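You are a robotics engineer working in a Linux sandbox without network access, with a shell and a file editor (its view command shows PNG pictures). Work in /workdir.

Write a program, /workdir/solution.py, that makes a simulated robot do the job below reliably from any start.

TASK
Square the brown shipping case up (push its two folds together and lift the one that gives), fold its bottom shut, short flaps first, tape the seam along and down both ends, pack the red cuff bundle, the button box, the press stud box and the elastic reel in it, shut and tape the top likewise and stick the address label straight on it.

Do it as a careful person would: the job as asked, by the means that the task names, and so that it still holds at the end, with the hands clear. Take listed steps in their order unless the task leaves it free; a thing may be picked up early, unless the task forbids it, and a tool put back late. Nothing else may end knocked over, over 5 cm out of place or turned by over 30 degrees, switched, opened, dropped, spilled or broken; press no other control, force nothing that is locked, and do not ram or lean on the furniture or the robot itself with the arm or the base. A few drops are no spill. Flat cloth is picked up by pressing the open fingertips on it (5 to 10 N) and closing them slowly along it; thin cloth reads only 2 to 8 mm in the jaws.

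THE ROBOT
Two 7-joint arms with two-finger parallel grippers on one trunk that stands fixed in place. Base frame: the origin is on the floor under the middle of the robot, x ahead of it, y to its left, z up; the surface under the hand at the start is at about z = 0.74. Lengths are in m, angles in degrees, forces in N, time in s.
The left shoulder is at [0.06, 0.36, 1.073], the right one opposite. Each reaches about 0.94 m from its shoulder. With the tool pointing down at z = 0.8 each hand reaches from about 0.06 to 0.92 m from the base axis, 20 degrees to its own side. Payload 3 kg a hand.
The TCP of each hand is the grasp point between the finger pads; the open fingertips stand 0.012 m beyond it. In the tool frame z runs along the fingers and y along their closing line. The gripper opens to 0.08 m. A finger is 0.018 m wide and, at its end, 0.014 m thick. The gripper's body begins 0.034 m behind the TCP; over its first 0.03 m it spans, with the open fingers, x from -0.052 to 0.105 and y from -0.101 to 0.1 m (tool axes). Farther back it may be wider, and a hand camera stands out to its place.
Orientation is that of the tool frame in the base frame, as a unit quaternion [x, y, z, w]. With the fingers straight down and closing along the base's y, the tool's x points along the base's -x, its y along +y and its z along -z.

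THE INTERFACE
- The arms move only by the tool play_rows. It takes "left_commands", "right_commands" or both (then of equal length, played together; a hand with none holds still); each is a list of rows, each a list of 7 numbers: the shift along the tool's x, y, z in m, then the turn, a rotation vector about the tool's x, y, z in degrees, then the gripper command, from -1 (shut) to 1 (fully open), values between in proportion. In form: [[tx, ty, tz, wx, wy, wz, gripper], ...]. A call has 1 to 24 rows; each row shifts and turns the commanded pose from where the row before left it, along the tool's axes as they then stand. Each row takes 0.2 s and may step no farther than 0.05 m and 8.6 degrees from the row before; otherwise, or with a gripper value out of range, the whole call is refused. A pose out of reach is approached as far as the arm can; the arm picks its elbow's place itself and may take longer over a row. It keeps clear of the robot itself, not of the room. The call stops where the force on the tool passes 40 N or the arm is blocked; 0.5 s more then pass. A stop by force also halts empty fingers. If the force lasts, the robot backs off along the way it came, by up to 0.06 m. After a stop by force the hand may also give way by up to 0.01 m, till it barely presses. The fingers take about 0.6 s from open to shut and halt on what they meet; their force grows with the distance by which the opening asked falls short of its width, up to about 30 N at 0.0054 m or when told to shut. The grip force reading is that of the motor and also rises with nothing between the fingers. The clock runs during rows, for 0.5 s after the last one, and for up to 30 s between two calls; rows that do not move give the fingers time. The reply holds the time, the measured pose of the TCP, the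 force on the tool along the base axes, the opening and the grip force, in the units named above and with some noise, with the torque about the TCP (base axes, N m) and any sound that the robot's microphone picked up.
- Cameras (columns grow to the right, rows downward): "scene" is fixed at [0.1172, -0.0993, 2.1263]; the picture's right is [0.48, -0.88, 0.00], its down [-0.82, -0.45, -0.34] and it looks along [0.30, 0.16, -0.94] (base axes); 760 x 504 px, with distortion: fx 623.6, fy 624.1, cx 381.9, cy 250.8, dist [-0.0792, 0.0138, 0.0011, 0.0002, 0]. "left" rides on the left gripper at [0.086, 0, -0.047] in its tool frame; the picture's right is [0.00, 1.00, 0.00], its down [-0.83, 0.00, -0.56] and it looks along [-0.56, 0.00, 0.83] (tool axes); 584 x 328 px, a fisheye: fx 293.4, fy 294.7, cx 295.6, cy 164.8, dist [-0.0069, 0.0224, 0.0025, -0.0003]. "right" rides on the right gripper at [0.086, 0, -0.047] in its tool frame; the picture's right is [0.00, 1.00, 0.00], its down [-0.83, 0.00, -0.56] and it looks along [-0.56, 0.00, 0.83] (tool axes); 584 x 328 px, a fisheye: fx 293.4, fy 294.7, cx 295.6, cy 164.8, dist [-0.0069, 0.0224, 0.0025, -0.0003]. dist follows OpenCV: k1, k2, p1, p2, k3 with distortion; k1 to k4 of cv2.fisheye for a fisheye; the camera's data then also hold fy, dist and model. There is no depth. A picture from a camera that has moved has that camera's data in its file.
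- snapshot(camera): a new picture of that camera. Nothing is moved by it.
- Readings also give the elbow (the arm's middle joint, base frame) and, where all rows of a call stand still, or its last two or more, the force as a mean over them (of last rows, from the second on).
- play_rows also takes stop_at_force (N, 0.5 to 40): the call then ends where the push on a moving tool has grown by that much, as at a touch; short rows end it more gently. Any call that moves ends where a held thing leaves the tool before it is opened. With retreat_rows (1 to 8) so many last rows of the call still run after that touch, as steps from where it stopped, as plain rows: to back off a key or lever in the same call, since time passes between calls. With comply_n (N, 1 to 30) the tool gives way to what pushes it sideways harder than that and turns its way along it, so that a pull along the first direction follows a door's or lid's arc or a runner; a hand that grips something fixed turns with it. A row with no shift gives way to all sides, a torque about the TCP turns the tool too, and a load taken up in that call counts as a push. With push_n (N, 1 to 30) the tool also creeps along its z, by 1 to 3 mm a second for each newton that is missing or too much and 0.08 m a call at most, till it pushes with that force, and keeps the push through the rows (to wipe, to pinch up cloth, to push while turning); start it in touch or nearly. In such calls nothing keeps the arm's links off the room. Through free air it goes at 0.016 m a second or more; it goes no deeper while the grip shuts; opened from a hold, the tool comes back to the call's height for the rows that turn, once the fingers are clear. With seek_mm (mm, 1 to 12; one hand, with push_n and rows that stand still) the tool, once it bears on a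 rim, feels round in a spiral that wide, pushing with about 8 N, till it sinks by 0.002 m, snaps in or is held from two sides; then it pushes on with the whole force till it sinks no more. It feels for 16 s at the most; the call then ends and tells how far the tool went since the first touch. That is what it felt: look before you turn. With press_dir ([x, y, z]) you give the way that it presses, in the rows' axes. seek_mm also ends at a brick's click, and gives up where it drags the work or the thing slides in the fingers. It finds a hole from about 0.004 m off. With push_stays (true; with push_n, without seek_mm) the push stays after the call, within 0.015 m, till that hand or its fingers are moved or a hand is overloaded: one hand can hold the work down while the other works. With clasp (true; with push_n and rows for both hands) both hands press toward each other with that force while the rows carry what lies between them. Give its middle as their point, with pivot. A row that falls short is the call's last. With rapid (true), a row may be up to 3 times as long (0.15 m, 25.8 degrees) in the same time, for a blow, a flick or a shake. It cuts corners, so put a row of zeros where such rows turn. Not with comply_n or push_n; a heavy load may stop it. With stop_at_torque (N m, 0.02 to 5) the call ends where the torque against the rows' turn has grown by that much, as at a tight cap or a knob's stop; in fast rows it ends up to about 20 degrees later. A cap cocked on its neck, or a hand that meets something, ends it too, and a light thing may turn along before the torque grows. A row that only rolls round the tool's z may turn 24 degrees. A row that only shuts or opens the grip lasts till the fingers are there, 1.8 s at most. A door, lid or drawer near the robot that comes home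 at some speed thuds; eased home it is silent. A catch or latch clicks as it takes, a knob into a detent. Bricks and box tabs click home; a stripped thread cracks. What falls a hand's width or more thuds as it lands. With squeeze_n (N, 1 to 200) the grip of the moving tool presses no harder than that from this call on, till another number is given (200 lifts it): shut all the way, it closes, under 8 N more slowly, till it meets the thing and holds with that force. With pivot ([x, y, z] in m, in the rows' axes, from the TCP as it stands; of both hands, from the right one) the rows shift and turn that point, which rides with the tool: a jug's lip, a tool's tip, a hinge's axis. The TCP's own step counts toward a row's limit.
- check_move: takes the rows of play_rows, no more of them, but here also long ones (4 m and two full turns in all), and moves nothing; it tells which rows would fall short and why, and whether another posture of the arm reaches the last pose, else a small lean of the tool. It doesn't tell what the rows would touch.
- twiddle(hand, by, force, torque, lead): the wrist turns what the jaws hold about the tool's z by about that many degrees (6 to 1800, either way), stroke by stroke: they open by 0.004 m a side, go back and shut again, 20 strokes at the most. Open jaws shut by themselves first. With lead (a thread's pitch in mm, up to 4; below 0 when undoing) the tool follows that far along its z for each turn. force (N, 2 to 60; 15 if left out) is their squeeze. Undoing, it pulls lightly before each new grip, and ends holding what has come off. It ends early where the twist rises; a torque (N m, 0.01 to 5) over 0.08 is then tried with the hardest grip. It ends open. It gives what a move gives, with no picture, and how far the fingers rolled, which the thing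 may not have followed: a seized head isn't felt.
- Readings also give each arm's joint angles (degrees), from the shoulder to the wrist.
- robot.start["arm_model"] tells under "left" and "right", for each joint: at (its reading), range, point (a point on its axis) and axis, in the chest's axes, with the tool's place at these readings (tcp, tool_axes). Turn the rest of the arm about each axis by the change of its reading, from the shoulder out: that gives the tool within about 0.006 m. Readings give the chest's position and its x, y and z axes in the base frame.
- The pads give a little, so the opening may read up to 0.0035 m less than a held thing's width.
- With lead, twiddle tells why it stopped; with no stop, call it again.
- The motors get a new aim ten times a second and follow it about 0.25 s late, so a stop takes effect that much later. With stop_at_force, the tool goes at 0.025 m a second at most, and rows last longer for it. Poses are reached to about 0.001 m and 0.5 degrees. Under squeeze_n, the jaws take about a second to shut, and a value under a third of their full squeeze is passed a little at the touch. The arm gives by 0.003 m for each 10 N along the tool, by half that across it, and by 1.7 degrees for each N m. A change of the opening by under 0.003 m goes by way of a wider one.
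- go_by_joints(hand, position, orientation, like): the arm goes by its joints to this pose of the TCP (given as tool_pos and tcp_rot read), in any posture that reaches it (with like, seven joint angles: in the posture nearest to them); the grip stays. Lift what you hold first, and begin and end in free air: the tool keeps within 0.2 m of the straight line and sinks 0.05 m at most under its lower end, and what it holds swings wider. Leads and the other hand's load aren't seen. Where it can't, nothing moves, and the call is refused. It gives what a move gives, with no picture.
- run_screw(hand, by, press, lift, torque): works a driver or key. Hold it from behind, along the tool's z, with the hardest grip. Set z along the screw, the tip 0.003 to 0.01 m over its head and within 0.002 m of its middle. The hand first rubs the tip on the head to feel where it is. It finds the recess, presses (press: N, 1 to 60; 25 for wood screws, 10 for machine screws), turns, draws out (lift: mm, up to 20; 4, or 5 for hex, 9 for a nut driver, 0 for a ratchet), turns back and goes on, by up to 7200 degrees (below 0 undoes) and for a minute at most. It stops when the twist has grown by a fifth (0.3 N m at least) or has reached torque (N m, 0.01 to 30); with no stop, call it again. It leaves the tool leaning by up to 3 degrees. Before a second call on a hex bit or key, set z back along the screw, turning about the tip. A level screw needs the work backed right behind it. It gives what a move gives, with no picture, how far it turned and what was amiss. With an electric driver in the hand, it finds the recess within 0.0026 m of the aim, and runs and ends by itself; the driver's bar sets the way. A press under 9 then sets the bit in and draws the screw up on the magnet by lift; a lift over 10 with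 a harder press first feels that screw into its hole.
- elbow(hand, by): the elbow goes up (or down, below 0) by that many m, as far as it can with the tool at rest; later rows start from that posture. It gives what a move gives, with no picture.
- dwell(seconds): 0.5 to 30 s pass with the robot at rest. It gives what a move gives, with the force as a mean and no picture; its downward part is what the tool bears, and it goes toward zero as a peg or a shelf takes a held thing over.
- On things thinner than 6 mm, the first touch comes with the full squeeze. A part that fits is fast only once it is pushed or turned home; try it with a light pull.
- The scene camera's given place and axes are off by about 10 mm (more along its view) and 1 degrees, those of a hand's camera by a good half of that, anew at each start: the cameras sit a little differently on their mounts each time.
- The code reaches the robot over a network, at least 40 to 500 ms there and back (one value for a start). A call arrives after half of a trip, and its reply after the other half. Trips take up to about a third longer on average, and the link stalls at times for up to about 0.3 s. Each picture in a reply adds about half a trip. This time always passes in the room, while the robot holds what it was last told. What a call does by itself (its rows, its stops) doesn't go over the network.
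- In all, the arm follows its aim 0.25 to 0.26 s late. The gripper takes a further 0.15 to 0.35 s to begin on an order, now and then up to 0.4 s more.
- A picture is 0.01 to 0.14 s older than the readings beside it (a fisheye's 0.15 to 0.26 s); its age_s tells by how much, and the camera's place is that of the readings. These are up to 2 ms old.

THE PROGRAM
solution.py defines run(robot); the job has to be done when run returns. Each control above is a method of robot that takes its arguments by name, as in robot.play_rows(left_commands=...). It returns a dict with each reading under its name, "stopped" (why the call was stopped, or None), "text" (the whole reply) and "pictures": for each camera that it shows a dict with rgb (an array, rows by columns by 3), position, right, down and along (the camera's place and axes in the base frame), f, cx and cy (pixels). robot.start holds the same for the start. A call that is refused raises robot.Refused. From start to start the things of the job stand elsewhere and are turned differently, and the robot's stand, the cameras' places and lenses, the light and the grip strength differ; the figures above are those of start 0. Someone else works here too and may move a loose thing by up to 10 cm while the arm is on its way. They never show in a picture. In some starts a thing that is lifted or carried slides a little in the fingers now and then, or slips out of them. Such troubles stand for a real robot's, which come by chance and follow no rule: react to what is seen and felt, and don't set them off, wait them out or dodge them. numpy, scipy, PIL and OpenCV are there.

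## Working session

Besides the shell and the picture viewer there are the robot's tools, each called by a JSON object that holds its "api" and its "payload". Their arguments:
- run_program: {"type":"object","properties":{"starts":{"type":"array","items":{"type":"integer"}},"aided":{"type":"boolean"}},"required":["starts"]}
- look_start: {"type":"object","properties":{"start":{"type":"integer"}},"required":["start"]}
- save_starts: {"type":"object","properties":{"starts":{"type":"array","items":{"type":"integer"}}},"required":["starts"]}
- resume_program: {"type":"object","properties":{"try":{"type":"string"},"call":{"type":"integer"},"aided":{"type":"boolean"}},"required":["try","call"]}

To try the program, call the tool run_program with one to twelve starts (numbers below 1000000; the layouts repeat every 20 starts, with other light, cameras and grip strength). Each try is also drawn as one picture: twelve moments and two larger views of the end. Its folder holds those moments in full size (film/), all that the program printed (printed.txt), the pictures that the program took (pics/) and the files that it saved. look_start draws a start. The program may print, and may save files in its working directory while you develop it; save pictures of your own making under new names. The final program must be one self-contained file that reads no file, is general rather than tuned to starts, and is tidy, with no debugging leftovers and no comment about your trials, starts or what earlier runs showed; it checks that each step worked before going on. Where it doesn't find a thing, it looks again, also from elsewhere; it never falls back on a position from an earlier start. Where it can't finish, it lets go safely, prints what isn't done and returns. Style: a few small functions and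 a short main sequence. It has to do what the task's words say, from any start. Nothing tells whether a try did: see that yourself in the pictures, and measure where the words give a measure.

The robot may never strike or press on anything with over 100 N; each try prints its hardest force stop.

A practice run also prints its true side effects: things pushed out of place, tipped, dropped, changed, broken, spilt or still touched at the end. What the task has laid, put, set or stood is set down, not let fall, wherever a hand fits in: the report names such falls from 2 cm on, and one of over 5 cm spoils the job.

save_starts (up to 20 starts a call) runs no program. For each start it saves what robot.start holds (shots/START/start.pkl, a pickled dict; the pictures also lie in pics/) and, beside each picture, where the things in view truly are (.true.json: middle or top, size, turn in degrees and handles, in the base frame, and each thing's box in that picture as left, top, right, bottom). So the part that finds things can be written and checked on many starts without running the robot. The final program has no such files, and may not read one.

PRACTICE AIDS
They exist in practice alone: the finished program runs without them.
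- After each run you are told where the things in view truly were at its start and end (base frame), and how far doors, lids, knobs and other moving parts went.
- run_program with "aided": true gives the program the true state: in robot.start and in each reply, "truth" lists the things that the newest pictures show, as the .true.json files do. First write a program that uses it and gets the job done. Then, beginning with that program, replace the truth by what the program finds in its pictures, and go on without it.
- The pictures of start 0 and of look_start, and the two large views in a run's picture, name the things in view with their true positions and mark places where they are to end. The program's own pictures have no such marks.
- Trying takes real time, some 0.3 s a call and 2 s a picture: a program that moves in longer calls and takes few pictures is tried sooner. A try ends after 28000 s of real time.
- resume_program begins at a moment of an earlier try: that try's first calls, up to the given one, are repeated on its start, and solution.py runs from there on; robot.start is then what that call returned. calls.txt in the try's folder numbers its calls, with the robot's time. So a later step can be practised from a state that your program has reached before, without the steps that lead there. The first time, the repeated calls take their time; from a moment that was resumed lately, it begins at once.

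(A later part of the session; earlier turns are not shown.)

```bash
cd /workdir && cat src/c_arms.py src/d_ways.py
```

```text
# ---------------------------------------------------------------- the arms

SHOULDER = {'left': vec(.06, .36, 1.073), 'right': vec(.06, -.36, 1.073)}
LIMITS = np.radians([[-164, 164], [-99, 99], [-164, 164], [38, 174], [-164, 164], [-33, 179], [-209, 119]])
UPPER, FORE = vec(.0825, 0, .316), vec(-.0825, 0, .384)
HIGH = TABLE + .37


def leaning(lean):
    """Fingers down and closing along y, the camera toward +x, the wrist leaning that way."""
    return turn(Y, lean) @ turn(X, 180)


def postures(hand, T):
    """All joint postures that give a pose, sampled over the last joint."""
    def about(axis, q):
        return Rotation.from_euler(axis, q[:, None])
    sign, q7 = (1 if hand == 'right' else -1), np.linspace(*LIMITS[6], 90)
    link = Rotation.from_matrix(T[:3, :3]) * about('z', -sign * q7)
    wrist = T[:3, 3] + link.apply(vec(.088, 0, -.207)) - SHOULDER[hand]
    bend = ((wrist ** 2).sum(1) - UPPER @ UPPER - FORE @ FORE) / (2 * np.linalg.norm(UPPER) * np.linalg.norm(FORE))
    q4 = np.arccos(np.clip(bend, -1, 1)) + np.arctan2(.0825, .316) + np.arctan2(.0825, .384)
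    m, k = -about('y', -q4).apply(UPPER) - FORE, link.inv().apply(-wrist)
    side, found = m[:, 0] ** 2 - k[:, 1] ** 2, []
    for x in (np.sqrt(abs(side)), -np.sqrt(abs(side))):
        q6 = (np.arctan2(x, m[:, 2]) - np.arctan2(k[:, 0], k[:, 2]) + 1.8) % (2 * np.pi) - 1.8
        q5 = (np.arctan2(m[:, 1], m[:, 0]) - np.arctan2(k[:, 1], x) + np.pi) % (2 * np.pi) - np.pi
        M = (link * (about('y', q4) * about('z', q5) * about('y', q6)).inv()).as_matrix()
        f = np.where(M[:, 0, 2] < 0, -1, 1)
        q1, q3 = np.arctan2(f * M[:, 1, 2], f * M[:, 0, 2]), np.arctan2(f * M[:, 2, 1], -f * M[:, 2, 0])
        q2 = f * np.arccos(np.clip(M[:, 2, 2], -1, 1))
        found.append(np.c_[sign * q1, q2, sign * q3, q4, sign * q5, q6, q7][(side > 0) & (abs(bend) < 1)])
    return np.vstack(found)


def ease(hand, way):
    """How far (degrees) the arm can stay from its joint limits along a way, and the posture to begin it in."""
    way = way[:1] + [T for a, b in zip(way, way[1:]) for T in blend(a, b, count(a, b, .06, 15))]
    value, later, reached = None, None, True
    for T in way[::-1]:
        Q = postures(hand, T)
        if not len(Q):
            reached = False
            continue
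        awkward = 7 * abs(np.sin(Q[:, 1]) * np.sin(Q[:, 2])) + abs(Q[:, 2]) + .5 * abs(Q[:, 0])
        worth = np.minimum(np.degrees(np.minimum(Q - LIMITS[:, 0], LIMITS[:, 1] - Q).min(1)), 30) - awkward
        if later is not None:
            jump = abs(Q[:, None] - later[None])[..., [1, 3, 4, 5, 6]].max(2)
            worth = np.minimum(worth, np.where(jump < .6, value - .2 * jump, -99).max(1)) - .01 * awkward
        value, later = worth, Q
    if later is None:
        return -99, None
    value = value - 30 * np.maximum(abs(later[:, 4]) - 1.6, 0)  # the robot finds no path into a flipped wrist
    return value.max() if reached else -99, np.degrees(later[value.argmax()])


class Arms:
    """Moves the hands through poses in the base frame, and keeps what they feel and hear."""

    def __init__(self, robot):
        self.robot, self.now, self.heard = robot, robot.start, []
        self.aim = {hand: self.pose(hand) for hand in HANDS}
        self.grip = {hand: 1. for hand in HANDS}
        self.mounts = self.tables = None

    def pose(self, hand):
        T = shift(self.now[hand + '_tool_pos'])
        T[:3, :3] = Rotation.from_quat(self.now[hand + '_tcp_rot']).as_matrix()
        return T

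    def force(self, hand):
        return np.array(self.now[hand + '_force'])

    def gap(self, hand):
        return self.now[hand + '_finger_gap']

    def note(self, reply):
        self.now = reply
        self.heard += [word for line in reply['text'].split('\n') if line.startswith('heard:') for word in line[7:].split(', ')]
        return reply['stopped']

    def trust(self, *hands):
        """Counts further moves from where the hands truly are."""
        for hand in hands:
            self.aim[hand] = shift(self.pose(hand)[:3, 3] - self.aim[hand][:3, 3]) @ self.aim[hand]

    def move(self, ways, step=.045, swivel=8, still=0, **options):
        """Plays one list of poses for each hand; true if it ended early at the touch asked for."""
        rows = {hand: [] for hand in ways}
        for poses in zip(*ways.values()):
            n = max(count(self.aim[hand], T, step, swivel) for hand, T in zip(ways, poses))
            for hand, T in zip(ways, poses):
                for after in blend(self.aim[hand], T, n):
                    change = inv(self.aim[hand]) @ after
                    twist = Rotation.from_matrix(change[:3, :3]).as_rotvec(degrees=True)
                    rows[hand].append([*change[:3, 3].tolist(), *twist.tolist(), self.grip[hand]])
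                    self.aim[hand] = after
        rows = {hand + '_commands': r + [[0.] * 6 + [self.grip[hand]]] * still for hand, r in rows.items()}
        for first in range(0, max(map(len, rows.values())), 24):
            stopped = self.note(self.robot.play_rows(**{key: r[first:first + 24] for key, r in rows.items()}, **options))
            if stopped and 'stop_at_force' in options and 'now the measured' not in stopped:
                self.trust(*ways)
                return True
            if stopped or 'reach' in self.now['text']:
                self.aim = {hand: self.pose(hand) for hand in HANDS}
                raise Trouble(stopped) if stopped else OutOfReach('a pose was out of reach')
        return False

    def go(self, hand, *poses, **options):
        return self.move({hand: poses}, **options)

    def open(self, hand, width):
        self.grip[hand] = float(np.clip(width / .04 - 1, -1, 1))

    def jaws(self, hand, width, **options):
        self.open(hand, width)
        self.go(hand, self.aim[hand], still=6, **options)
        return self.gap(hand)

    def shut(self, hand):
        """Shuts the jaws on something stiff, where a short jolt does no harm."""
        try:
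            return self.jaws(hand, 0)
        except Trouble:
            return self.jaws(hand, 0)

    def wait(self, seconds):
        self.note(self.robot.dwell(seconds=seconds))

    def by(self, hand, change, **options):
        return self.go(hand, shift(change) @ self.aim[hand], **options)

    def press(self, hand, pose, direction, force, most):
        """Goes from free air to the pose and feels its way on till it presses with the force, or till what it holds
        pries the jaws apart; gives how far and how hard."""
        self.wait(.6)
        free, gap, went = self.force(hand), self.gap(hand), 0
        self.go(hand, pose, step=.006, still=3)
        while True:
            felt = (free - self.force(hand)) @ direction
            if felt > .85 * force or went >= most or self.grip[hand] == -1 and self.gap(hand) > gap + .00035:
                return went, felt
            step = np.clip((force - felt) * .0004, .001, .003)
            self.by(hand, direction * step, still=3)
            went += step

    def rise(self, *hands):
        """Lifts the hands high over the table; where an arm falls short, it is drawn toward its shoulder."""
        for pull in (0, .04, .08):
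            low = [hand for hand in hands if self.aim[hand][2, 3] < HIGH - .01]
            if low:
                with contextlib.suppress(OutOfReach):
                    self.move({hand: [raised(hand, self.aim[hand], pull)] for hand in low})

    def by_joints(self, hand, way):
        """Goes to the start of a way in the posture that suits all of it; false if the robot finds no path."""
        like = ease(hand, way)[1]
        check(like is not None, 'a pose is out of reach')
        try:
            stopped = self.note(self.robot.go_by_joints(
                hand=hand, position=way[0][:3, 3].tolist(), like=like.tolist(),
                orientation=Rotation.from_matrix(way[0][:3, :3]).as_quat().tolist()))
        except self.robot.Refused:
            return False
        self.aim[hand] = self.pose(hand) if stopped else way[0]
        check(not stopped, stopped)
        return True

    def swing(self, ways):
        """Brings each hand high over the start of its way, in the posture that suits the whole way."""
        self.rise(*ways)
        ways = {hand: [raised(hand, way[0]), *way] for hand, way in ways.items()}
        order = sorted(ways, key=lambda hand: -elbow_room({h: [ways[h][0] if h == hand else self.aim[h]] for h in HANDS}))
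        stuck = [hand for hand in order if not self.by_joints(hand, ways[hand])]
        stuck = [hand for hand in stuck if len(stuck) == len(ways) or not self.by_joints(hand, ways[hand])]
        for hand in stuck:
            self.by_joints(hand, [parked(hand)])
        for hand in stuck:
            if not self.by_joints(hand, ways[hand]):
                self.go(hand, ways[hand][0])

    def park(self, *hands):
        self.swing({hand: [parked(hand)] for hand in hands if not np.allclose(self.aim[hand], parked(hand), atol=.01)})

    def look(self, *hands):
        self.move({hand: [self.aim[hand]] for hand in hands}, still=1)
        views = [View(self.robot.snapshot(camera=hand)['pictures'][hand], hand, self.gap(hand)) for hand in hands]
        return [v.correct(self.mounts[v.hand], self.tables[v.hand]) for v in views] if self.mounts else views


def raised(hand, T, pull=0):
    """A pose high over T, drawn toward the shoulder where the arm would be too short."""
    T = lifted(T, max(0, HIGH - T[2, 3]))
    arm = (put(T, (0, 0, -.207)) - SHOULDER[hand]) * (1, 1, 0)
    return shift(arm / np.linalg.norm(arm) * (min(0, .68 - np.linalg.norm(arm)) - pull)) @ T


def overview(hand, number):
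    """One of six poses from which the hand's camera sees much of the table."""
    x, y, azimuth, tilt = ((.38, .22, 180, 20), (.55, .4, 90, 25), (.74, .22, 10, 15),
                           (.62, .3, 45, 5), (.48, .5, 120, 10), (.46, .2, 165, 30))[number]
    side = 1 if hand == 'left' else -1
    return spot(x, y * side, azimuth * side) @ shift(0, 0, .52) @ leaning(tilt - 34) @ shift(-.086, 0, .047)


def parked(hand):
    return spot(.5, .42 if hand == 'left' else -.42, 180) @ shift(0, 0, .4) @ leaning(0)


# ---------------------------------------------------------------- the case, and the hands' ways round it
# The case's frame lies on the table under its middle, with x along the seam. A side's frame is turned so
# that x points out of that wall. A flap's angle is 0 when it stands up and 90 when it is shut.

SHORT, LONG = 0, 90
HALF = {SHORT: .1135, LONG: .0785}
FLAP, SKIN = .0755, .00175
INVERTED, UPRIGHT = .1783, .1046
OVERBENT = 136


def flap(top, pair, angle):
    return shift(HALF[pair] - SKIN, 0, top - SKIN * (1 if pair == LONG else 3)) @ turn(Y, -angle)


def case_solids(frame, top, skew, short, long):
    """The walls and the four upper flaps; a pair of flaps has one angle or two."""
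    slanted = frame @ vec([1, cosd(skew), 0, 0], [0, sind(skew), 0, 0], [0, 0, 1, 0], [0, 0, 0, 1])
    walls = brick((-HALF[SHORT], HALF[SHORT]), (-HALF[LONG], HALF[LONG]), (0, top - .003))
    flaps = [put(turn(UP, pair + side) @ flap(top, pair, angle), brick((-SKIN, SKIN), (-width, width), (0, FLAP)))
             for pair, angles, width in ((SHORT, short, .072), (LONG, long, .109))
             for side, angle in zip((0, 180), np.broadcast_to(angles, 2))]
    return [put(slanted, solid) for solid in [walls, *flaps]]


def sides(frame, pair):
    """The two opposite sides, by the hand that takes each."""
    one, other = frame @ turn(UP, pair), frame @ turn(UP, pair + 180)
    return dict(zip(HANDS, (one, other) if one[:3, 0] @ vec(-.13, 1, 0) > 0 else (other, one)))


def paired(frame, pair, poses):
    return {hand: [side @ T for T in poses] for hand, side in sides(frame, pair).items()}


def touching(face, lean):
    """The hand whose fingertips rest on the origin of a face with the normal x."""
    T, normal = leaning(lean), face[:3, 0]
    return shift(face[:3, 3] - .012 * T[:3, 2] + .009 * abs(normal @ T[:3, 0]) * normal) @ T


def on_top(x, height, lean):
    return touching(shift(x, 0, height) @ turn(Y, -90), lean)


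def spreading(top, pair, angle, off=0):
    face = flap(top, pair, angle) @ shift(-SKIN - off, 0, .058) @ turn(UP, 180)
    return touching(face, np.interp(angle, [-140, -90], [25, 18]))


def folding(top, pair, angle):
    """Upright fingers bring a flap up by its edge, then lean and press it down nearer to its crease."""
    if angle <= 0:
        edge = put(flap(top, pair, angle), (SKIN, 0, FLAP))
        return shift(edge) @ leaning(np.interp(angle, [-80, -45], [22, 8])) @ shift(.009, 0, np.interp(angle, [-80, 0], [0, .004]))
    last, radius, lean = (140, .032, 25) if pair == SHORT else (90, .043, 33)
    face = flap(top, pair, angle) @ shift(SKIN, 0, np.interp(angle, [0, last], [.0595, radius]))
    return touching(face, np.interp(angle, [0, 60], [8, lean]))


def viewing(frame, pair, top):
    over = shift(.135, 0, top + .215) @ leaning(10)
    return {hand: [raised(hand, side @ over)] for hand, side in sides(frame, pair).items()}


def spread_way(top, pair, first, last):
    """One hand's way in four parts: in behind the flap, down onto it, bending it out, and back."""
    inside = spreading(top, pair, first, .016)
    return ([lifted(inside, .045)], [inside], [spreading(top, pair, a) for a in np.linspace(first, last, 9)],
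            [*[spreading(top, pair, a) for a in np.linspace(last, -42, 4)], lifted(spreading(top, pair, -42), .04)])


def fold_way(top, pair, first, last, rest):
    """One hand's way in five parts: down outside the flap, bringing it up, tipping it in, folding it, and back."""
    outside = shift(.012, 0, 0) @ folding(top, pair, first)
    return ([lifted(outside, .06), outside], [folding(top, pair, a) for a in [*np.linspace(first, 0, 6), 8, 16]],
            [folding(top, pair, a) for a in (26, 37)], [folding(top, pair, a) for a in np.linspace(46, last, 7)],
            [*[folding(top, pair, a) for a in np.linspace(last, rest - 15, 5)], shift(.02, 0, .05) @ folding(top, pair, rest - 15)])


def sparse(parts):
    return [part[k] for part in parts for k in sorted({0, len(part) - 1})]


def at_folds(flat, angle, squeeze, up=0, slack=0):
    """The hands at the two folds of the flat case, the right one raised so that the walls open by the angle."""
    right = shift(.1215 + .15 * cosd(angle) - squeeze + slack, 0, .0118 + .15 * sind(angle) + up)
    left = shift(squeeze - .1215, 0, .0145 + .002 * sind(angle) + up) @ turn(UP, 180)
    return {'left': [flat @ left @ leaning(0)], 'right': [flat @ right @ leaning(0)]}


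def lying(flat, skew):
    """The frame of the partly opened case while it lies on its wall."""
    return flat @ shift(.075 * cosd(skew), .126, .0035 + .075 * sind(skew)) @ turn(X, 90)


def pinching(top, skew, along, bend=0):
    """The hand that holds the standing long flap on the case's +y side."""
    crease = shift(.075 * cosd(skew) + along, .075 * sind(skew) + SKIN, top - SKIN)
    return crease @ turn(X, -bend) @ shift(0, 0, .055) @ leaning(0)


def entering(flat, skew):
    """The right hand's way in to the upper bottom flap of the lying case; its lower finger goes under the edge."""
    case = lying(flat, skew)
    grip = case @ pinching(INVERTED, skew, -.04, 45)
    edge = put(case, (.075 * cosd(skew) - .04, .075 * sind(skew) + SKIN, INVERTED - SKIN + FLAP))
    entry = shift(edge - grip[:3, 3]) @ grip @ shift(0, -.02, .012)
    return [lifted(entry @ shift(0, 0, -.05), .08), entry @ shift(0, 0, -.05), entry, grip]


def rolling(flat, skew, goal):
    """The pinching hand's way while the lying case is stood on end, bottom up, at the goal."""
    start, way = lying(flat, skew), []
    for share, frame in zip(np.linspace(0, 1, 10), [start, *blend(start, goal, 9)]):
        lowest = np.vstack(case_solids(frame, INVERTED, skew, 0, 0))[:, 2].min()
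        way.append(lifted(frame, (share > 0) * (TABLE + .016 - lowest)) @ pinching(INVERTED, skew, -.04, 45 - 45 * share))
    return way


def sheared(square, skew):
    """The case's frame while it is being squared: its back wall slides along so that the whole stays centred."""
    return square @ shift(0, .075 - .075 * sind(skew), 0)


def squaring(square, skew, off=0):
    """The left fingertip on the end wall."""
    corner = square @ shift(.075 * cosd(skew) - .11, .075, .16)
    tip = put(corner @ turn(UP, skew), (-np.interp(skew, [20, 60], [.137, .125]), .0215 + off, 0))
    return shift(tip - square[:3, 3]) @ square @ turn(UP, 185 + .8 * max(0, skew - 90)) @ leaning(60)


def squaring_way(square, skew):
    """The left hand comes down beside the case's fold, goes in behind the end wall and swings it round."""
    start = squaring(square, skew, .02)
    outside = shift(-.055 * square[:3, 0]) @ start
    return [lifted(outside, .12), outside, start, *[squaring(square, a) for a in np.linspace(skew, OVERBENT, 14)]]


def clasping(height, off, lean=20):
    return touching(shift(HALF[LONG] + off, 0, height), lean)


def flipping(frame, angles, height, off):
    """Both hands on the long walls while the case rolls end over end between them."""
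    return {hand: [side @ shift(0, 0, height) @ turn(X, angle * sign) @ clasping(0, off, 60 + 55 * angle / 180) for angle in angles]
            for (hand, side), sign in zip(sides(frame, LONG).items(), (1, -1))}


def joined(*ways):
    return {hand: [T for part in ways for T in part[hand]] for hand in ways[0]}


# Each item's width and height, and its place in the case along and across the seam.
ITEMS = {CUFFS: (.05, .036, .062, .012), BUTTONS: (.048, .036, -.062, .018), STUDS: (.044, .04, 0, .036), REEL: (.053, .044, 0, -.036)}


def picking(item):
    return shift(0, 0, ITEMS[item][1] + .001) @ leaning(-25)


def stowing(item):
    """The hand's body fits into the case only in its middle, so it leans to reach the ends."""
    width, height, along, across = ITEMS[item]
    roll = 25 * np.sign(along)
    z = .0073 + (height - .003) * cosd(roll) + width / 2 * abs(sind(roll))
    return shift(along, across, z) @ turn(Y, -roll) @ turn(UP, 90 * np.sign(across)) @ leaning(-25)


# The gun's frame lies in its roller; the tape runs along the case's +x.
ROLLER, TAIL = .012, .05
GUN_ROLLER = shift(.1445, -.0505, .029)
FIRST_LEAN, TOP_LEAN, LAST_LEAN, CUT_LEAN = 6, 7, 82, 42


def gun_grip(twist=0):
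    return shift(-.193, .0327, -.0137) @ turn(UP, 180 - twist) @ leaning(7)


def gun_on(top, slope, lean, along=0, off=0):
    """The roller on the case's face of that slope (0: first end, 90: top, 180: last end), or round an edge."""
    edge = shift(HALF[SHORT] * np.sign(slope - 90), 0, top) @ turn(Y, slope)
    return shift(put(edge, (-ROLLER - off, 0, along))) @ turn(Y, lean + 90) @ turn(X, -90)


def taping(top):
    """The outline of the gun's way: in from above, up one end, along the seam, down the other end and out."""
    return [gun_on(top, 0, FIRST_LEAN, .1, .03), gun_on(top, 0, FIRST_LEAN, -TAIL, .02), gun_on(top, 90, TOP_LEAN, -.11),
            gun_on(top, 90, TOP_LEAN, .11), gun_on(top, 180, LAST_LEAN), gun_on(top, 180, LAST_LEAN, TAIL),
            gun_on(top, 180, CUT_LEAN, TAIL, .02), gun_on(top, 180, 25, -.1, .02)]


def holding(top):
    """The left hand's two holds for taping: across the seam ahead of the gun, then on the rim beside it."""
    return on_top(.065, top, 20), turn(UP, -90) @ on_top(.064, top, 35)


# The label's frame has x along it, away from the end that is held. That third of it is bent up at CREASE.
CREASE, NIP, PITCH = -.019, .034, 55


def nipping(x, z, pitch):
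    return shift(x, 0, z) @ turn(UP, 180) @ leaning(90 - pitch) @ turn(UP, -90)


def bending(pitch, height=0):
    return nipping(CREASE - NIP * cosd(pitch), height + NIP * sind(pitch), pitch)


def peeling():
    """The lower finger goes in under the label's overhanging end and bends it up; then it is drawn off."""
    under = nipping(-.057 + .016 * sind(PITCH), LABEL.height + .016 * cosd(PITCH), PITCH) @ shift(0, 0, .004)
    bent = bending(PITCH, LABEL.height)
    return [lifted(under @ shift(0, 0, -.07), .05), under @ shift(0, 0, -.035), under, bent,
            bent @ shift(0, 0, -.035), lifted(bent @ shift(0, 0, -.035), .17)]


def laying():
    """The label's far end touches first; at last only the third of it that is held still slopes."""
    return [nipping(.057 - .11 * cosd(46), .11 * sind(46) + up, 35) for up in (.08, .004)] + [bending(50)]


def dabbing(up):
    """The left fingertips over each third of the label; over the first they lean away from the right hand."""
    return [on_top(x, up, lean) for x, lean in ((.04, 42), (.002, 15), (-.036, 15))]
```

```bash
cd /workdir && cat src/e_plan.py src/f_bench.py src/z_dev.py
```

```text
# ---------------------------------------------------------------- choosing where to work

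HAND_BALLS = vec([0, -.04, 0, .016], [0, .04, 0, .016], [-.035, 0, -.06, .024], [0, 0, -.13, .05], [0, 0, -.21, .075],
                 *[[0, y, -.062, .031] for y in (-.072, -.036, 0, .036, .072)],
                 *[[*corner, .008] for corner in brick((.082, .105), (-.011, .011), (-.075, -.052))])
BULK = [(TRAY, brick((-.1, .1), (-.135, .135), (-.1, .018))),
        (LABEL, brick((-.057, .087), (-.06, .06), (-.1, .077))),
        (GUN, brick((-.153, 0), (-.03, -.005), (-.1, .047))),
        (GUN, np.vstack([drum(.036, .0095, .056, (-.1, .054)), drum(.1415, -.0505, .014, (-.1, .054))])),
        (LEAFLET, np.vstack([brick((0, .25), (-.21, .21), (0,)), brick((.15, .16), (-.21, .21), (.265,))])),
        (REEL, drum(0, 0, .0265, (0, .048))), *[(item, item.solids[0]) for item in (CUFFS, BUTTONS, STUDS)]]
BODY = [brick((-.2, .14), (-.3, .3), (0, 1.3)), *[brick((0, .23), (.25 * side, .47 * side), (.85, 1.25)) for side in (1, -1)]]
NOTHING = vec([0, 0, 9])


def balls(ways):
    poses = np.array([T for way in ways.values() for T in way])
    centres = np.einsum('nij,kj->nki', poses[:, :3, :3], HAND_BALLS[:, :3]) + poses[:, None, :3, 3]
    return centres.reshape(-1, 3), np.tile(HAND_BALLS[:, 3], len(poses))


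def arm_line(hand, way):
    """Points along each pose's arm from the wrist back to the elbow, with the elbow up."""
    poses, shoulder = np.array(way), SHOULDER[hand]
    flange, top = (poses[:, :3, 3] - back * poses[:, :3, 2] for back in (.15, .22))
    ahead = (top - shoulder) * (1, 1, 0)
    wrist = top - .088 * ahead / np.linalg.norm(ahead, axis=1)[:, None]
    reach = np.linalg.norm(wrist - shoulder, axis=1)[:, None]
    along = (reach ** 2 - .047) / (2 * reach)
    elbow = shoulder + (wrist - shoulder) * along / reach + UP * np.sqrt(np.maximum(.107 - along ** 2, 0))
    return np.stack([flange, top, *[wrist + share * (elbow - wrist) for share in (0, .15, .3, .45, .6, .8)]], 1)


def elbow_room(ways):
    if len(ways) < 2:
        return 1
    left, right = (arm_line(hand, ways[hand]) for hand in HANDS)
    radii = vec(.055, .08, .09, .095, .095, .095, .09, .08)
    return (np.linalg.norm(left[:, :, None] - right[:, None], axis=3) - radii - radii[:, None]).min()


def room(obstacles, centres, radii=0):
    return min((((centres @ planes[:, :3].T + planes[:, 3]).max(1) - radii).min() for planes in obstacles), default=1)


def skeleton(solids):
    """Points at the corners and along the edges of some bricks."""
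    return np.vstack([*solids, edge_points(solids)[0][:, 3:-1:3].reshape(-1, 3)])


def merit(margin):
    """A margin (degrees, or 600 for each metre) is worth having up to a point, and a slim one counts heavily."""
    return min(margin, 16) - 3 * max(0, 6 - margin)


def best(options, obstacles):
    """Of options (choice, cost, list of ways, points of the load), the one that leaves the arms most freedom."""
    bounds = []
    for _, cost, moves, load in options:
        free = min(room(obstacles, load), *[min(room(obstacles, *balls(ways)), elbow_room(ways)) for ways in moves])
        bounds.append(merit(600 * free) - cost)
    winner, score = None, -99
    for k in np.argsort(bounds)[::-1][:250]:
        choice, cost, moves, _ = options[k]
        worth = bounds[k]
        for hand, way in [pair for ways in moves for pair in ways.items()]:
            if worth > score:
                worth = min(worth, merit(ease(hand, [raised(hand, way[0]), *way])[0]) - cost)
        if worth > score:
            winner, score = choice, worth
    return winner, score


def best_spot(frames, option, steps, obstacles):
    """The frame with the best option(frame); where room is short, it is then sought by half and quarter steps."""
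    frame, score = best([o for o in map(option, frames) if o], obstacles)
    for share in (.5, .25, .25):
        if frame is not None and score < 6:
            nudges = {tuple(share * np.multiply(steps, signs)) for signs in itertools.product((-1, 0, 1), repeat=3)}
            frame, score = best([o for o in (option(spot(*planar(frame) + nudge)) for nudge in nudges) if o], obstacles)
    check(score > -40, 'there is no room for the case')
    return frame


# ---------------------------------------------------------------- knowing where things are, and moving the case

def unlike(one, other):
    """How far two places of the case are apart; half a turn makes no difference."""
    return apart(one, other)[0] + .11 * abs(sind(yaw_of(one) - yaw_of(other)))


class Bench:
    """What is known of the things on the table."""

    def __init__(self, arms):
        self.arms, self.place, self.edge, self.gun_home, self.taped = arms, {}, None, None, None
        self.sought = [FLAT, GUN, LABEL, TRAY, LEAFLET, *ITEMS]
        self.case, self.top, self.skew, self.flaps, self.shunned = None, INVERTED, 0, {SHORT: 0, LONG: 0}, []

    def obstacles(self):
        solids = [put(self.place[thing], solid) for thing, solid in BULK if thing in self.place]
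        return [ConvexHull(solid).equations for solid in BODY + solids]

    def missing(self):
        return [thing for thing in self.sought if thing not in self.place]

    def forget(self, *things):
        self.place = {thing: frame for thing, frame in self.place.items() if thing not in things}

    def done_with(self, thing):
        self.forget(thing)
        self.sought.remove(thing)

    def survey(self):
        """Finds all whose place is not known; looks again from other places for what is missed."""
        arms, views = self.arms, []
        for numbers in ((0, 1, 2), (3, 4, 5)):
            if not self.missing():
                return
            arms.swing({hand: [overview(hand, k) for k in numbers] for hand in HANDS})
            for k in numbers:
                arms.move({hand: [overview(hand, k)] for hand in HANDS})
                views += arms.look(*HANDS)
            if not arms.mounts:
                arms.tables = {hand: table_colour([v for v in views if v.hand == hand]) for hand in HANDS}
                arms.mounts = calibrate(views, arms.tables)
                views = [v.correct(arms.mounts[v.hand], arms.tables[v.hand]) for v in views]
                self.edge = front_edge(views)
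            for thing in self.missing():
                self.find(views, thing)
        check(not self.missing(), 'I cannot find the ' + ', '.join(thing.name for thing in self.missing()))

    def find(self, views, thing):
        """Items are sought in the tray and on the way from there to the case, away from what looks alike."""
        def allowed(grid):
            if thing not in ITEMS:
                return grid[..., 0] > self.edge
            middles = [self.place[TRAY]] + [self.case] * (self.top == UPRIGHT)
            others = {GUN: .17, LABEL: .1, **{item: .04 for item in ITEMS if thing is REEL}}
            return (np.any([near(middle, .26)(grid) for middle in middles], 0)
                    & ~np.any([near(self.place[other], others[other])(grid) for other in others if other in self.place], 0))
        hands = ['right'] if thing in (GUN, LABEL) else HANDS if thing in (FLAT, LEAFLET) else ['left']
        if thing not in ITEMS or TRAY in self.place:
            frame = locate([v for v in views if v.hand in hands], thing, allowed)
            if frame is not None:
                self.place[thing] = frame

    def still_there(self, thing, views):
        """Things get moved; one that is no longer in its place is forgotten."""
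        frame, tint = refit(views, thing, self.place[thing])
        if tint > thing.least and apart(frame, self.place[thing])[0] < .015:
            return frame
        self.forget(thing, *[TRAY, *ITEMS] * (thing is TRAY or thing in ITEMS))

    def confirm(self, thing, *hands):
        """Looks again from close by."""
        frame = self.still_there(thing, self.arms.look(*hands))
        check(frame is not None, f'the {thing.name} is not where I saw it')
        self.place[thing] = frame
        return frame

    def look_round(self):
        """Makes sure of what stands on either side of the case."""
        self.arms.swing({hand: [overview(hand, 0)] for hand in HANDS})
        for thing, view in zip((TRAY, GUN), self.arms.look(*HANDS)):
            self.still_there(thing, [view])
        self.survey()

    def outline(self, frame=np.eye(4), skew=None):
        return case_solids(frame, self.top, skew or self.skew, self.flaps[SHORT], self.flaps[LONG])

    def find_case(self, pair=None, ways=None):
        """Brings the hands over two opposite sides of the standing case, ready for ways(frame), and measures it."""
        for higher in (0, .05, 0, .1, 0):
            before, height = self.case, self.top + higher
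            over = viewing(shift(before[:3, 3]), LONG, height) if pair is None else viewing(before, pair, height)
            self.arms.swing(joined(over, ways(before)) if ways else over)
            if self.measure(self.arms.look(*HANDS)) and apart(before, self.case)[0] < .03:
                return
        raise Trouble('I cannot make out the case')

    def measure(self, views):
        """Fits the case's edges, from its last place and from where its colour is; true if the result is clear."""
        known, taped = vec(*planar(self.case), self.skew), self.flaps[LONG] == 90
        rough = fit(views, card, lambda x: self.outline(spot(*x[:3]), x[3]), known, (.01, .01, 4, 12 * (abs(self.skew - 90) > 15)), .08)[0]
        fits = [fit_edges(views, lambda x: case_solids(spot(*x[:3]), self.top, x[3], x[4:6], x[6:]),
                          vec(*start, *np.repeat([self.flaps[SHORT], self.flaps[LONG]], 2)), (.004, .004, 2, 3, *[.1 if taped else 6] * 4))
                for start in (known, rough)]
        (other, dull), (x, sharp) = sorted(fits, key=lambda found: found[1])
        self.case, good = spot(*x[:3]), sharp > .33 and (sharp > dull + .08 or np.hypot(*(x - other)[:2]) < .012)
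        if good:
            self.skew = x[3]
        if good and not taped:
            self.flaps = {SHORT: x[4:6].mean(), LONG: x[6:].mean()}
        return good

    def spot_for(self, moves, yaws, load):
        """The best spot for the case for moves(frame), if need be where it is now."""
        def option(frame):
            distance, angle = apart(frame, self.case)
            angle = min(angle, 180 - angle)
            if put(frame, brick((-.11, .11), (-.075, .075), (0,)))[:, 0].min() > self.edge + .005:
                effort = 4 * (distance + angle > 1e-3) + 10 * distance + angle / 45
                effort += 30 * any(unlike(frame, other) < .03 for other in self.shunned)
                return frame, effort + 250 * overhang(put(frame, load)), moves(frame), put(frame, load)

        def overhang(points):
            """How far the upright case reaches into the room that a hand needs over the items."""
            items = [self.place[item][:3, 3] for item in ITEMS if item in self.place and self.top == UPRIGHT]
            return max([0] + [.11 - np.hypot(*(points - middle).T[:2]).min() for middle in items])
        self.look_round()
        middle = (self.place[TRAY][1, 3] + self.place[GUN][1, 3]) / 2
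        frames = [spot(self.edge + x, middle + y, yaw) for x in np.arange(.1, .35, .04) for y in np.arange(-.18, .19, .04) for yaw in yaws]
        return best_spot(frames + [self.case, self.case @ turn(UP, 180)], option, (.04, .04, 15), self.obstacles())

    def settle(self, moves, yaws, load):
        """Carries the case to a spot that suits moves(frame): by a flap if they stand, else between the hands."""
        def handling(frame):
            return joined(viewing(frame, LONG, self.top), paired(frame, LONG, [clasping(self.top - .027, .03)]))
        goal = self.spot_for(lambda frame: [*moves(frame), handling(frame)], yaws, skeleton(load))
        if unlike(goal, self.case) > 1e-4:
            (self.carry_by_flap if abs(self.flaps[LONG]) < 12 and abs(self.flaps[SHORT]) < 30 else self.carry_by_walls)(goal)
        self.case = goal

    def carry_by_walls(self, goal):
        arms, height = self.arms, self.top - .027

        def ways(frame, off, up=0):
            return paired(frame, LONG, [clasping(height + up, off)])
        self.find_case(LONG, lambda frame: joined(ways(frame, 0), ways(goal, 0)))
        self.clasp(ways(self.case, .03, .09), ways(self.case, .018), ways(self.case, -.005))
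        start, end = (sides(frame, LONG)['left'] for frame in (self.case, goal))
        frames = [start, *blend(start, end, count(start, end, .02, 5))]
        arms.move({hand: [lifted(f, .005) @ turn(UP, side) @ clasping(height, -.005) for f in frames]
                   for hand, side in zip(HANDS, (0, 180))}, step=.021, swivel=5.1)
        self.case = goal
        arms.move(joined(ways(goal, -.005, -.001), ways(goal, .02)), step=.005)
        arms.move(ways(goal, .04, .15))

    def clasp(self, above, beside, pressed):
        arms = self.arms
        arms.grip = dict.fromkeys(HANDS, 1.)
        arms.move(above)
        arms.move(beside, step=.02, still=3)
        free = arms.force('left') - arms.force('right')
        arms.move(pressed, step=.005, still=3)
        squeeze = (arms.force('left') - arms.force('right') - free) @ sides(self.case, LONG)['left'][:3, 0] / 2
        check(squeeze > 4, 'the hands did not meet the case')

    def carry_by_flap(self, goal):
        def way(hand, side, camera, flip):
            grip = turn(UP, side) @ pinching(self.top, self.skew, 0) @ turn(UP, camera)
            start, end = self.case @ grip, goal @ turn(UP, flip) @ grip
            return {hand: [raised(hand, start), start, lifted(start, .008), lifted(end, .008), end]}
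        choices = [(hand, *angles) for hand in HANDS for angles in itertools.product((0, 180), repeat=3)]
        turns = [apart(self.case, goal @ turn(UP, choice[3]))[1] for choice in choices]
        choice = best([(c, a / 30, [way(*c)], NOTHING) for c, a in zip(choices, turns)], self.obstacles())[0]
        check(choice, 'I cannot reach a flap')
        hand, (_, start, *rest) = choice[0], way(*choice)[choice[0]]
        self.arms.park(*[other for other in HANDS if other != hand])
        self.pinch(hand, start, rest)
        hold = inv(start) @ self.case
        try:
            self.arms.go(hand, *rest, step=.015, swivel=4)
        finally:
            self.case = spot(*planar(self.arms.aim[hand] @ hold))
        self.unpinch(hand)

    def pinch(self, hand, pose, later):
        arms = self.arms
        arms.open(hand, .05)
        arms.swing({hand: [pose, *later]})
        arms.go(hand, lifted(pose, .06))
        arms.go(hand, pose, step=.012)
        check(.0015 < arms.jaws(hand, 0) < .008, 'the fingers missed the flap')

    def unpinch(self, hand):
        held = self.arms.gap(hand)
        self.arms.jaws(hand, .03)
        self.arms.by(hand, .08 * UP)
        check(held > .0015, 'the case slipped from the fingers')

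    def let_go(self):
        """Sets down what a hand still holds, and draws both hands back and up."""
        arms = self.arms
        for hand in HANDS:
            if arms.grip[hand] == -1 and arms.gap(hand) > .0015:
                arms.by(hand, (TABLE + .015 - arms.aim[hand][2, 3]) * UP, step=.005, stop_at_force=4)
                arms.jaws(hand, arms.gap(hand) + .015)
        low = [hand for hand in HANDS if arms.aim[hand][2, 3] < TABLE + self.top + .1]
        if low:
            with contextlib.suppress(OutOfReach):
                arms.move({hand: [arms.aim[hand] @ shift(0, 0, -.05)] for hand in low}, step=.012)
        arms.rise(*HANDS)


# ---------------------------------------------------------------- development only
import builtins, pickle, sys, time, traceback, base64
np.set_printoptions(precision=4, suppress=True, linewidth=170)
TRUTH = {}
def log(*a):
    for name in ('log.txt', 'trace.txt'):
        with open(name, 'a') as f: builtins.print(*a, file=f)
class Spy:
    def __init__(s, robot, n=0):
        s.r, s.start, s.Refused, s.n = robot, robot.start, robot.Refused, n; s.keep(robot.start)
    def keep(s, rep):
        s.last = rep if 't' in rep else s.last
        for t in rep.get('truth') or []: TRUTH[t['name']] = t
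        return rep
    def __getattr__(s, name):
        def call(**kw):
            s.n += 1
            try: rep = s.keep(getattr(s.r, name)(**kw))
            except s.Refused as e:
                log('  REFUSED', s.n, name, e, kw.get('hand'), np.round(kw.get('position', 0), 2), np.round(kw.get('like', 0)), s.last.get(kw.get('hand', 'left') + '_joint angles')); raise
            f = sys._getframe(1); where = []
            while f and f.f_code.co_name != 'run':
                if f.f_code.co_name not in ('move', 'go', 'by', 'look', '<listcomp>', '<dictcomp>', 'spy_find', 'spy_confirm', 'attempt', 'spy_attempt', 'spy_look', 'spy_roll'): where.append(f'{f.f_code.co_name}:{f.f_lineno}')
                f = f.f_back
            if name != 'snapshot':
                with open('joints.pkl', 'ab') as o: pickle.dump((s.n, name, kw, {k: v for k, v in rep.items() if k not in ('pictures', 'truth')}), o)
            extra = [l[:150] for l in rep['text'].split('\n') if (':' not in l[:22] and 'allow a turn' not in l) or l.startswith('heard')]
            with open('trace.txt', 'a') as o:
                if name == 'snapshot':
                    builtins.print(s.n, 'snap', kw['camera'], where[:1], state(rep.get('truth')), file=o)
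                else:
                    hs = [h for h in HANDS if h + '_commands' in kw or kw.get('hand') == h or name == 'dwell']
                    builtins.print(s.n, f"{rep['t']:.0f}s", '<'.join(where[:2]), *[f"{h[0]} {np.round(rep[h + '_tool_pos'], 3)} F{np.array(rep[h + '_force'])} T{np.linalg.norm(rep[h + '_ft_torque']):.2f} g{rep[h + '_finger_gap']} m{np.min([np.array(rep[h + '_joint angles']) - np.degrees(LIMITS[:, 0]), np.degrees(LIMITS[:, 1]) - rep[h + '_joint angles']]):.0f}" for h in hs], *extra, file=o)
            if PEEK and name != 'snapshot':
                T = {}
                for c in PEEK: s.n += 1; T.update({t['name']: t for t in s.r.snapshot(camera=c).get('truth') or []})
                with open('trace.txt', 'a') as o: builtins.print('      peek', state(T.values()), [t['centre'] for n, t in T.items() if n.endswith('back wall')], file=o)
            return rep
        return call
def state(truth):
    s = ''
    for t in truth or []:
        n = t['name']
        if n == 'brown shipping case' or n == 'address label' and t['tilt'] + abs(t['centre'][2] - .815) > .002: s += f" {n[-5:]} {t['centre']} {t['yaw']} {t['tilt']};"
        elif 'now' in t and (abs(t['now']) > 1.5 and 'wall' not in n or 'wall' in n and 'w=' not in s): s += ' ' + ''.join(w[0] if w not in ('back', 'bottom') else w[:2] for w in n.split()[3:]) + f"={t['now']:g}"
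    return s
SEEN = []
def spy_look(self, *hands, look=Arms.look):
    TRUTH.clear(); views = look(self, *hands); SEEN[:] = views; return views
Arms.look = spy_look
def true_case():
    W = {n.split()[3]: t for n, t in TRUTH.items() if n.endswith('wall')}; c = TRUTH.get('brown shipping case')
    if c: W['front'] = c
    for a, b in (('front', 'back'), ('left', 'right')):
        if a in W and b in W: return (np.array(W[a]['centre']) + W[b]['centre']) / 2, c['yaw'] if c else None
    return None, None
def spy_find(self, pair=None, ways=None, find=Bench.find_case):
    before = (self.case, self.top, self.skew, dict(self.flaps))
    try: find(self, pair, ways)
    finally:
        P, yaw = true_case(); err = '' if P is None else f"err {put(inv(self.case), P)[:2] * -1000} " + ('' if yaw is None else f'{(yaw_of(self.case) - yaw + 90) % 180 - 90:.1f}')
        log('  case', planar(self.case), f'skew {self.skew:.0f} flaps {self.flaps[SHORT]:.0f} {self.flaps[LONG]:.0f} moved {apart(before[0], self.case)[0] * 1000:.0f}', err, '|', state(TRUTH.values()).split(';')[-1])
        with open('cases.pkl', 'ab') as f: pickle.dump((before, [(v.hand, v.gap, v.pose, cv2.imencode('.png', v.rgb)[1], v.focal, v.centre, v.lens) for v in SEEN], self.arms.tables, dict(TRUTH)), f)
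Bench.find_case = spy_find
def spy_refit(views, thing, frame, refit=refit):
    new, tint = refit(views, thing, frame)
    if len(views) < 3: log(f'  refit {thing.name} tint {tint:.2f}', planar(inv(frame) @ new))
    return new, tint
refit = spy_refit
def spy_best(options, obstacles, best=best):
    t = time.process_time(); w, s = best(options, obstacles); log(f'  best of {len(options)}:', planar(w) if isinstance(w, np.ndarray) else w, f'{s:.0f} cpu {time.process_time() - t:.0f}'); return w, s
best = spy_best
def dump(bench, k, n):
    a = bench.arms; S = dict(k=k, n=n, place={t.name: T for t, T in bench.place.items()}, sought=[t.name for t in bench.sought],
        bench={key: v for key, v in vars(bench).items() if key not in ('arms', 'place', 'sought')}, arms={key: v for key, v in vars(a).items() if key not in ('robot', 'now')})
    with open('states.pkl', 'ab') as f: pickle.dump(S, f)
def restore(bench, S):
    N = {t.name: t for t in bench.sought}; bench.place = {N[n]: T for n, T in S['place'].items()}; bench.sought = [N[n] for n in S['sought']]
    vars(bench).update(S['bench']); vars(bench.arms).update(S['arms'])
def inspect(bench):
    a = bench.arms; a.park('left')
    for side in (0, 180):
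        T = bench.case @ turn(UP, side) @ shift(.135, 0, bench.top + .17) @ leaning(0)
        try: a.swing({'right': [T]}); a.go('right', T); log('  end view', a.robot.n + 2); a.look('right')
        except Trouble as e: log('  no end view', e)
    a.rise('right')
def spy_roll(self, *places, roll=Taping.roll, **kw):
    h = roll(self, *places, **kw); log('    roll', np.round(places[-1], 3), kw.get('twist', ''), h, 'call', self.arms.robot.n); return h
Taping.roll = spy_roll
def spy_fit(views, tint, solids, x, steps, slack=.03, f=fit):
    x, t = f(views, tint, solids, x, steps, slack)
    if sys._getframe(1).f_code.co_name != 'refit': log('    fit', sys._getframe(1).f_code.co_name, np.round(x, 3), f'{t:.2f}')
    return x, t
fit = spy_fit
def print(*a):
    e = sys.exc_info()[1]
    log('TROUBLE' if e else 'SAID', *a, [f'{f.name}:{f.lineno}' for f in traceback.extract_tb(e.__traceback__)][1:] if e else '', 'call', ROBOT[0].n)
    builtins.print(*a)
ROBOT = []
def spy_edges(*a, f=fit_edges):
    x, w = f(*a); log('    edges', np.round(x[3:]), f'{w:.2f}'); return x, w
fit_edges = spy_edges
RESUME, LAST, PEEK, ENDS, ALL = None, 99, [], 1, STEPS
def spy_attempt(bench, name, *a, f=attempt):
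    k, robot = [s[0] for s in ALL].index(name), ROBOT[0]
    if RESUME and name == STEPS[0][0]: restore(bench, pickle.loads(base64.b64decode(RESUME)))
    dump(bench, k, robot.n); log(f"#{k} {name} (call {robot.n}, t {robot.last['t']:.0f})")
    try:
        ok = f(bench, name, *a)
        if ok and a[0] is tape and ENDS: inspect(bench)
    except Exception: log(traceback.format_exc()); return False
    if ok and name == STEPS[-1][0]: dump(bench, k + 1, robot.n)
    return ok
attempt = spy_attempt
def run(robot, real=run):
    global STEPS
    S = pickle.loads(base64.b64decode(RESUME)) if RESUME else dict(k=0, n=0)
    robot = Spy(robot, S['n']); ROBOT[:] = [robot]; STEPS = ALL[S['k']:LAST]
    real(robot)
    log('end', robot.n, robot.last['t'], 'grip', robot.last['left_grip_force'], robot.last['right_grip_force'])
    robot.snapshot(camera='scene')
```

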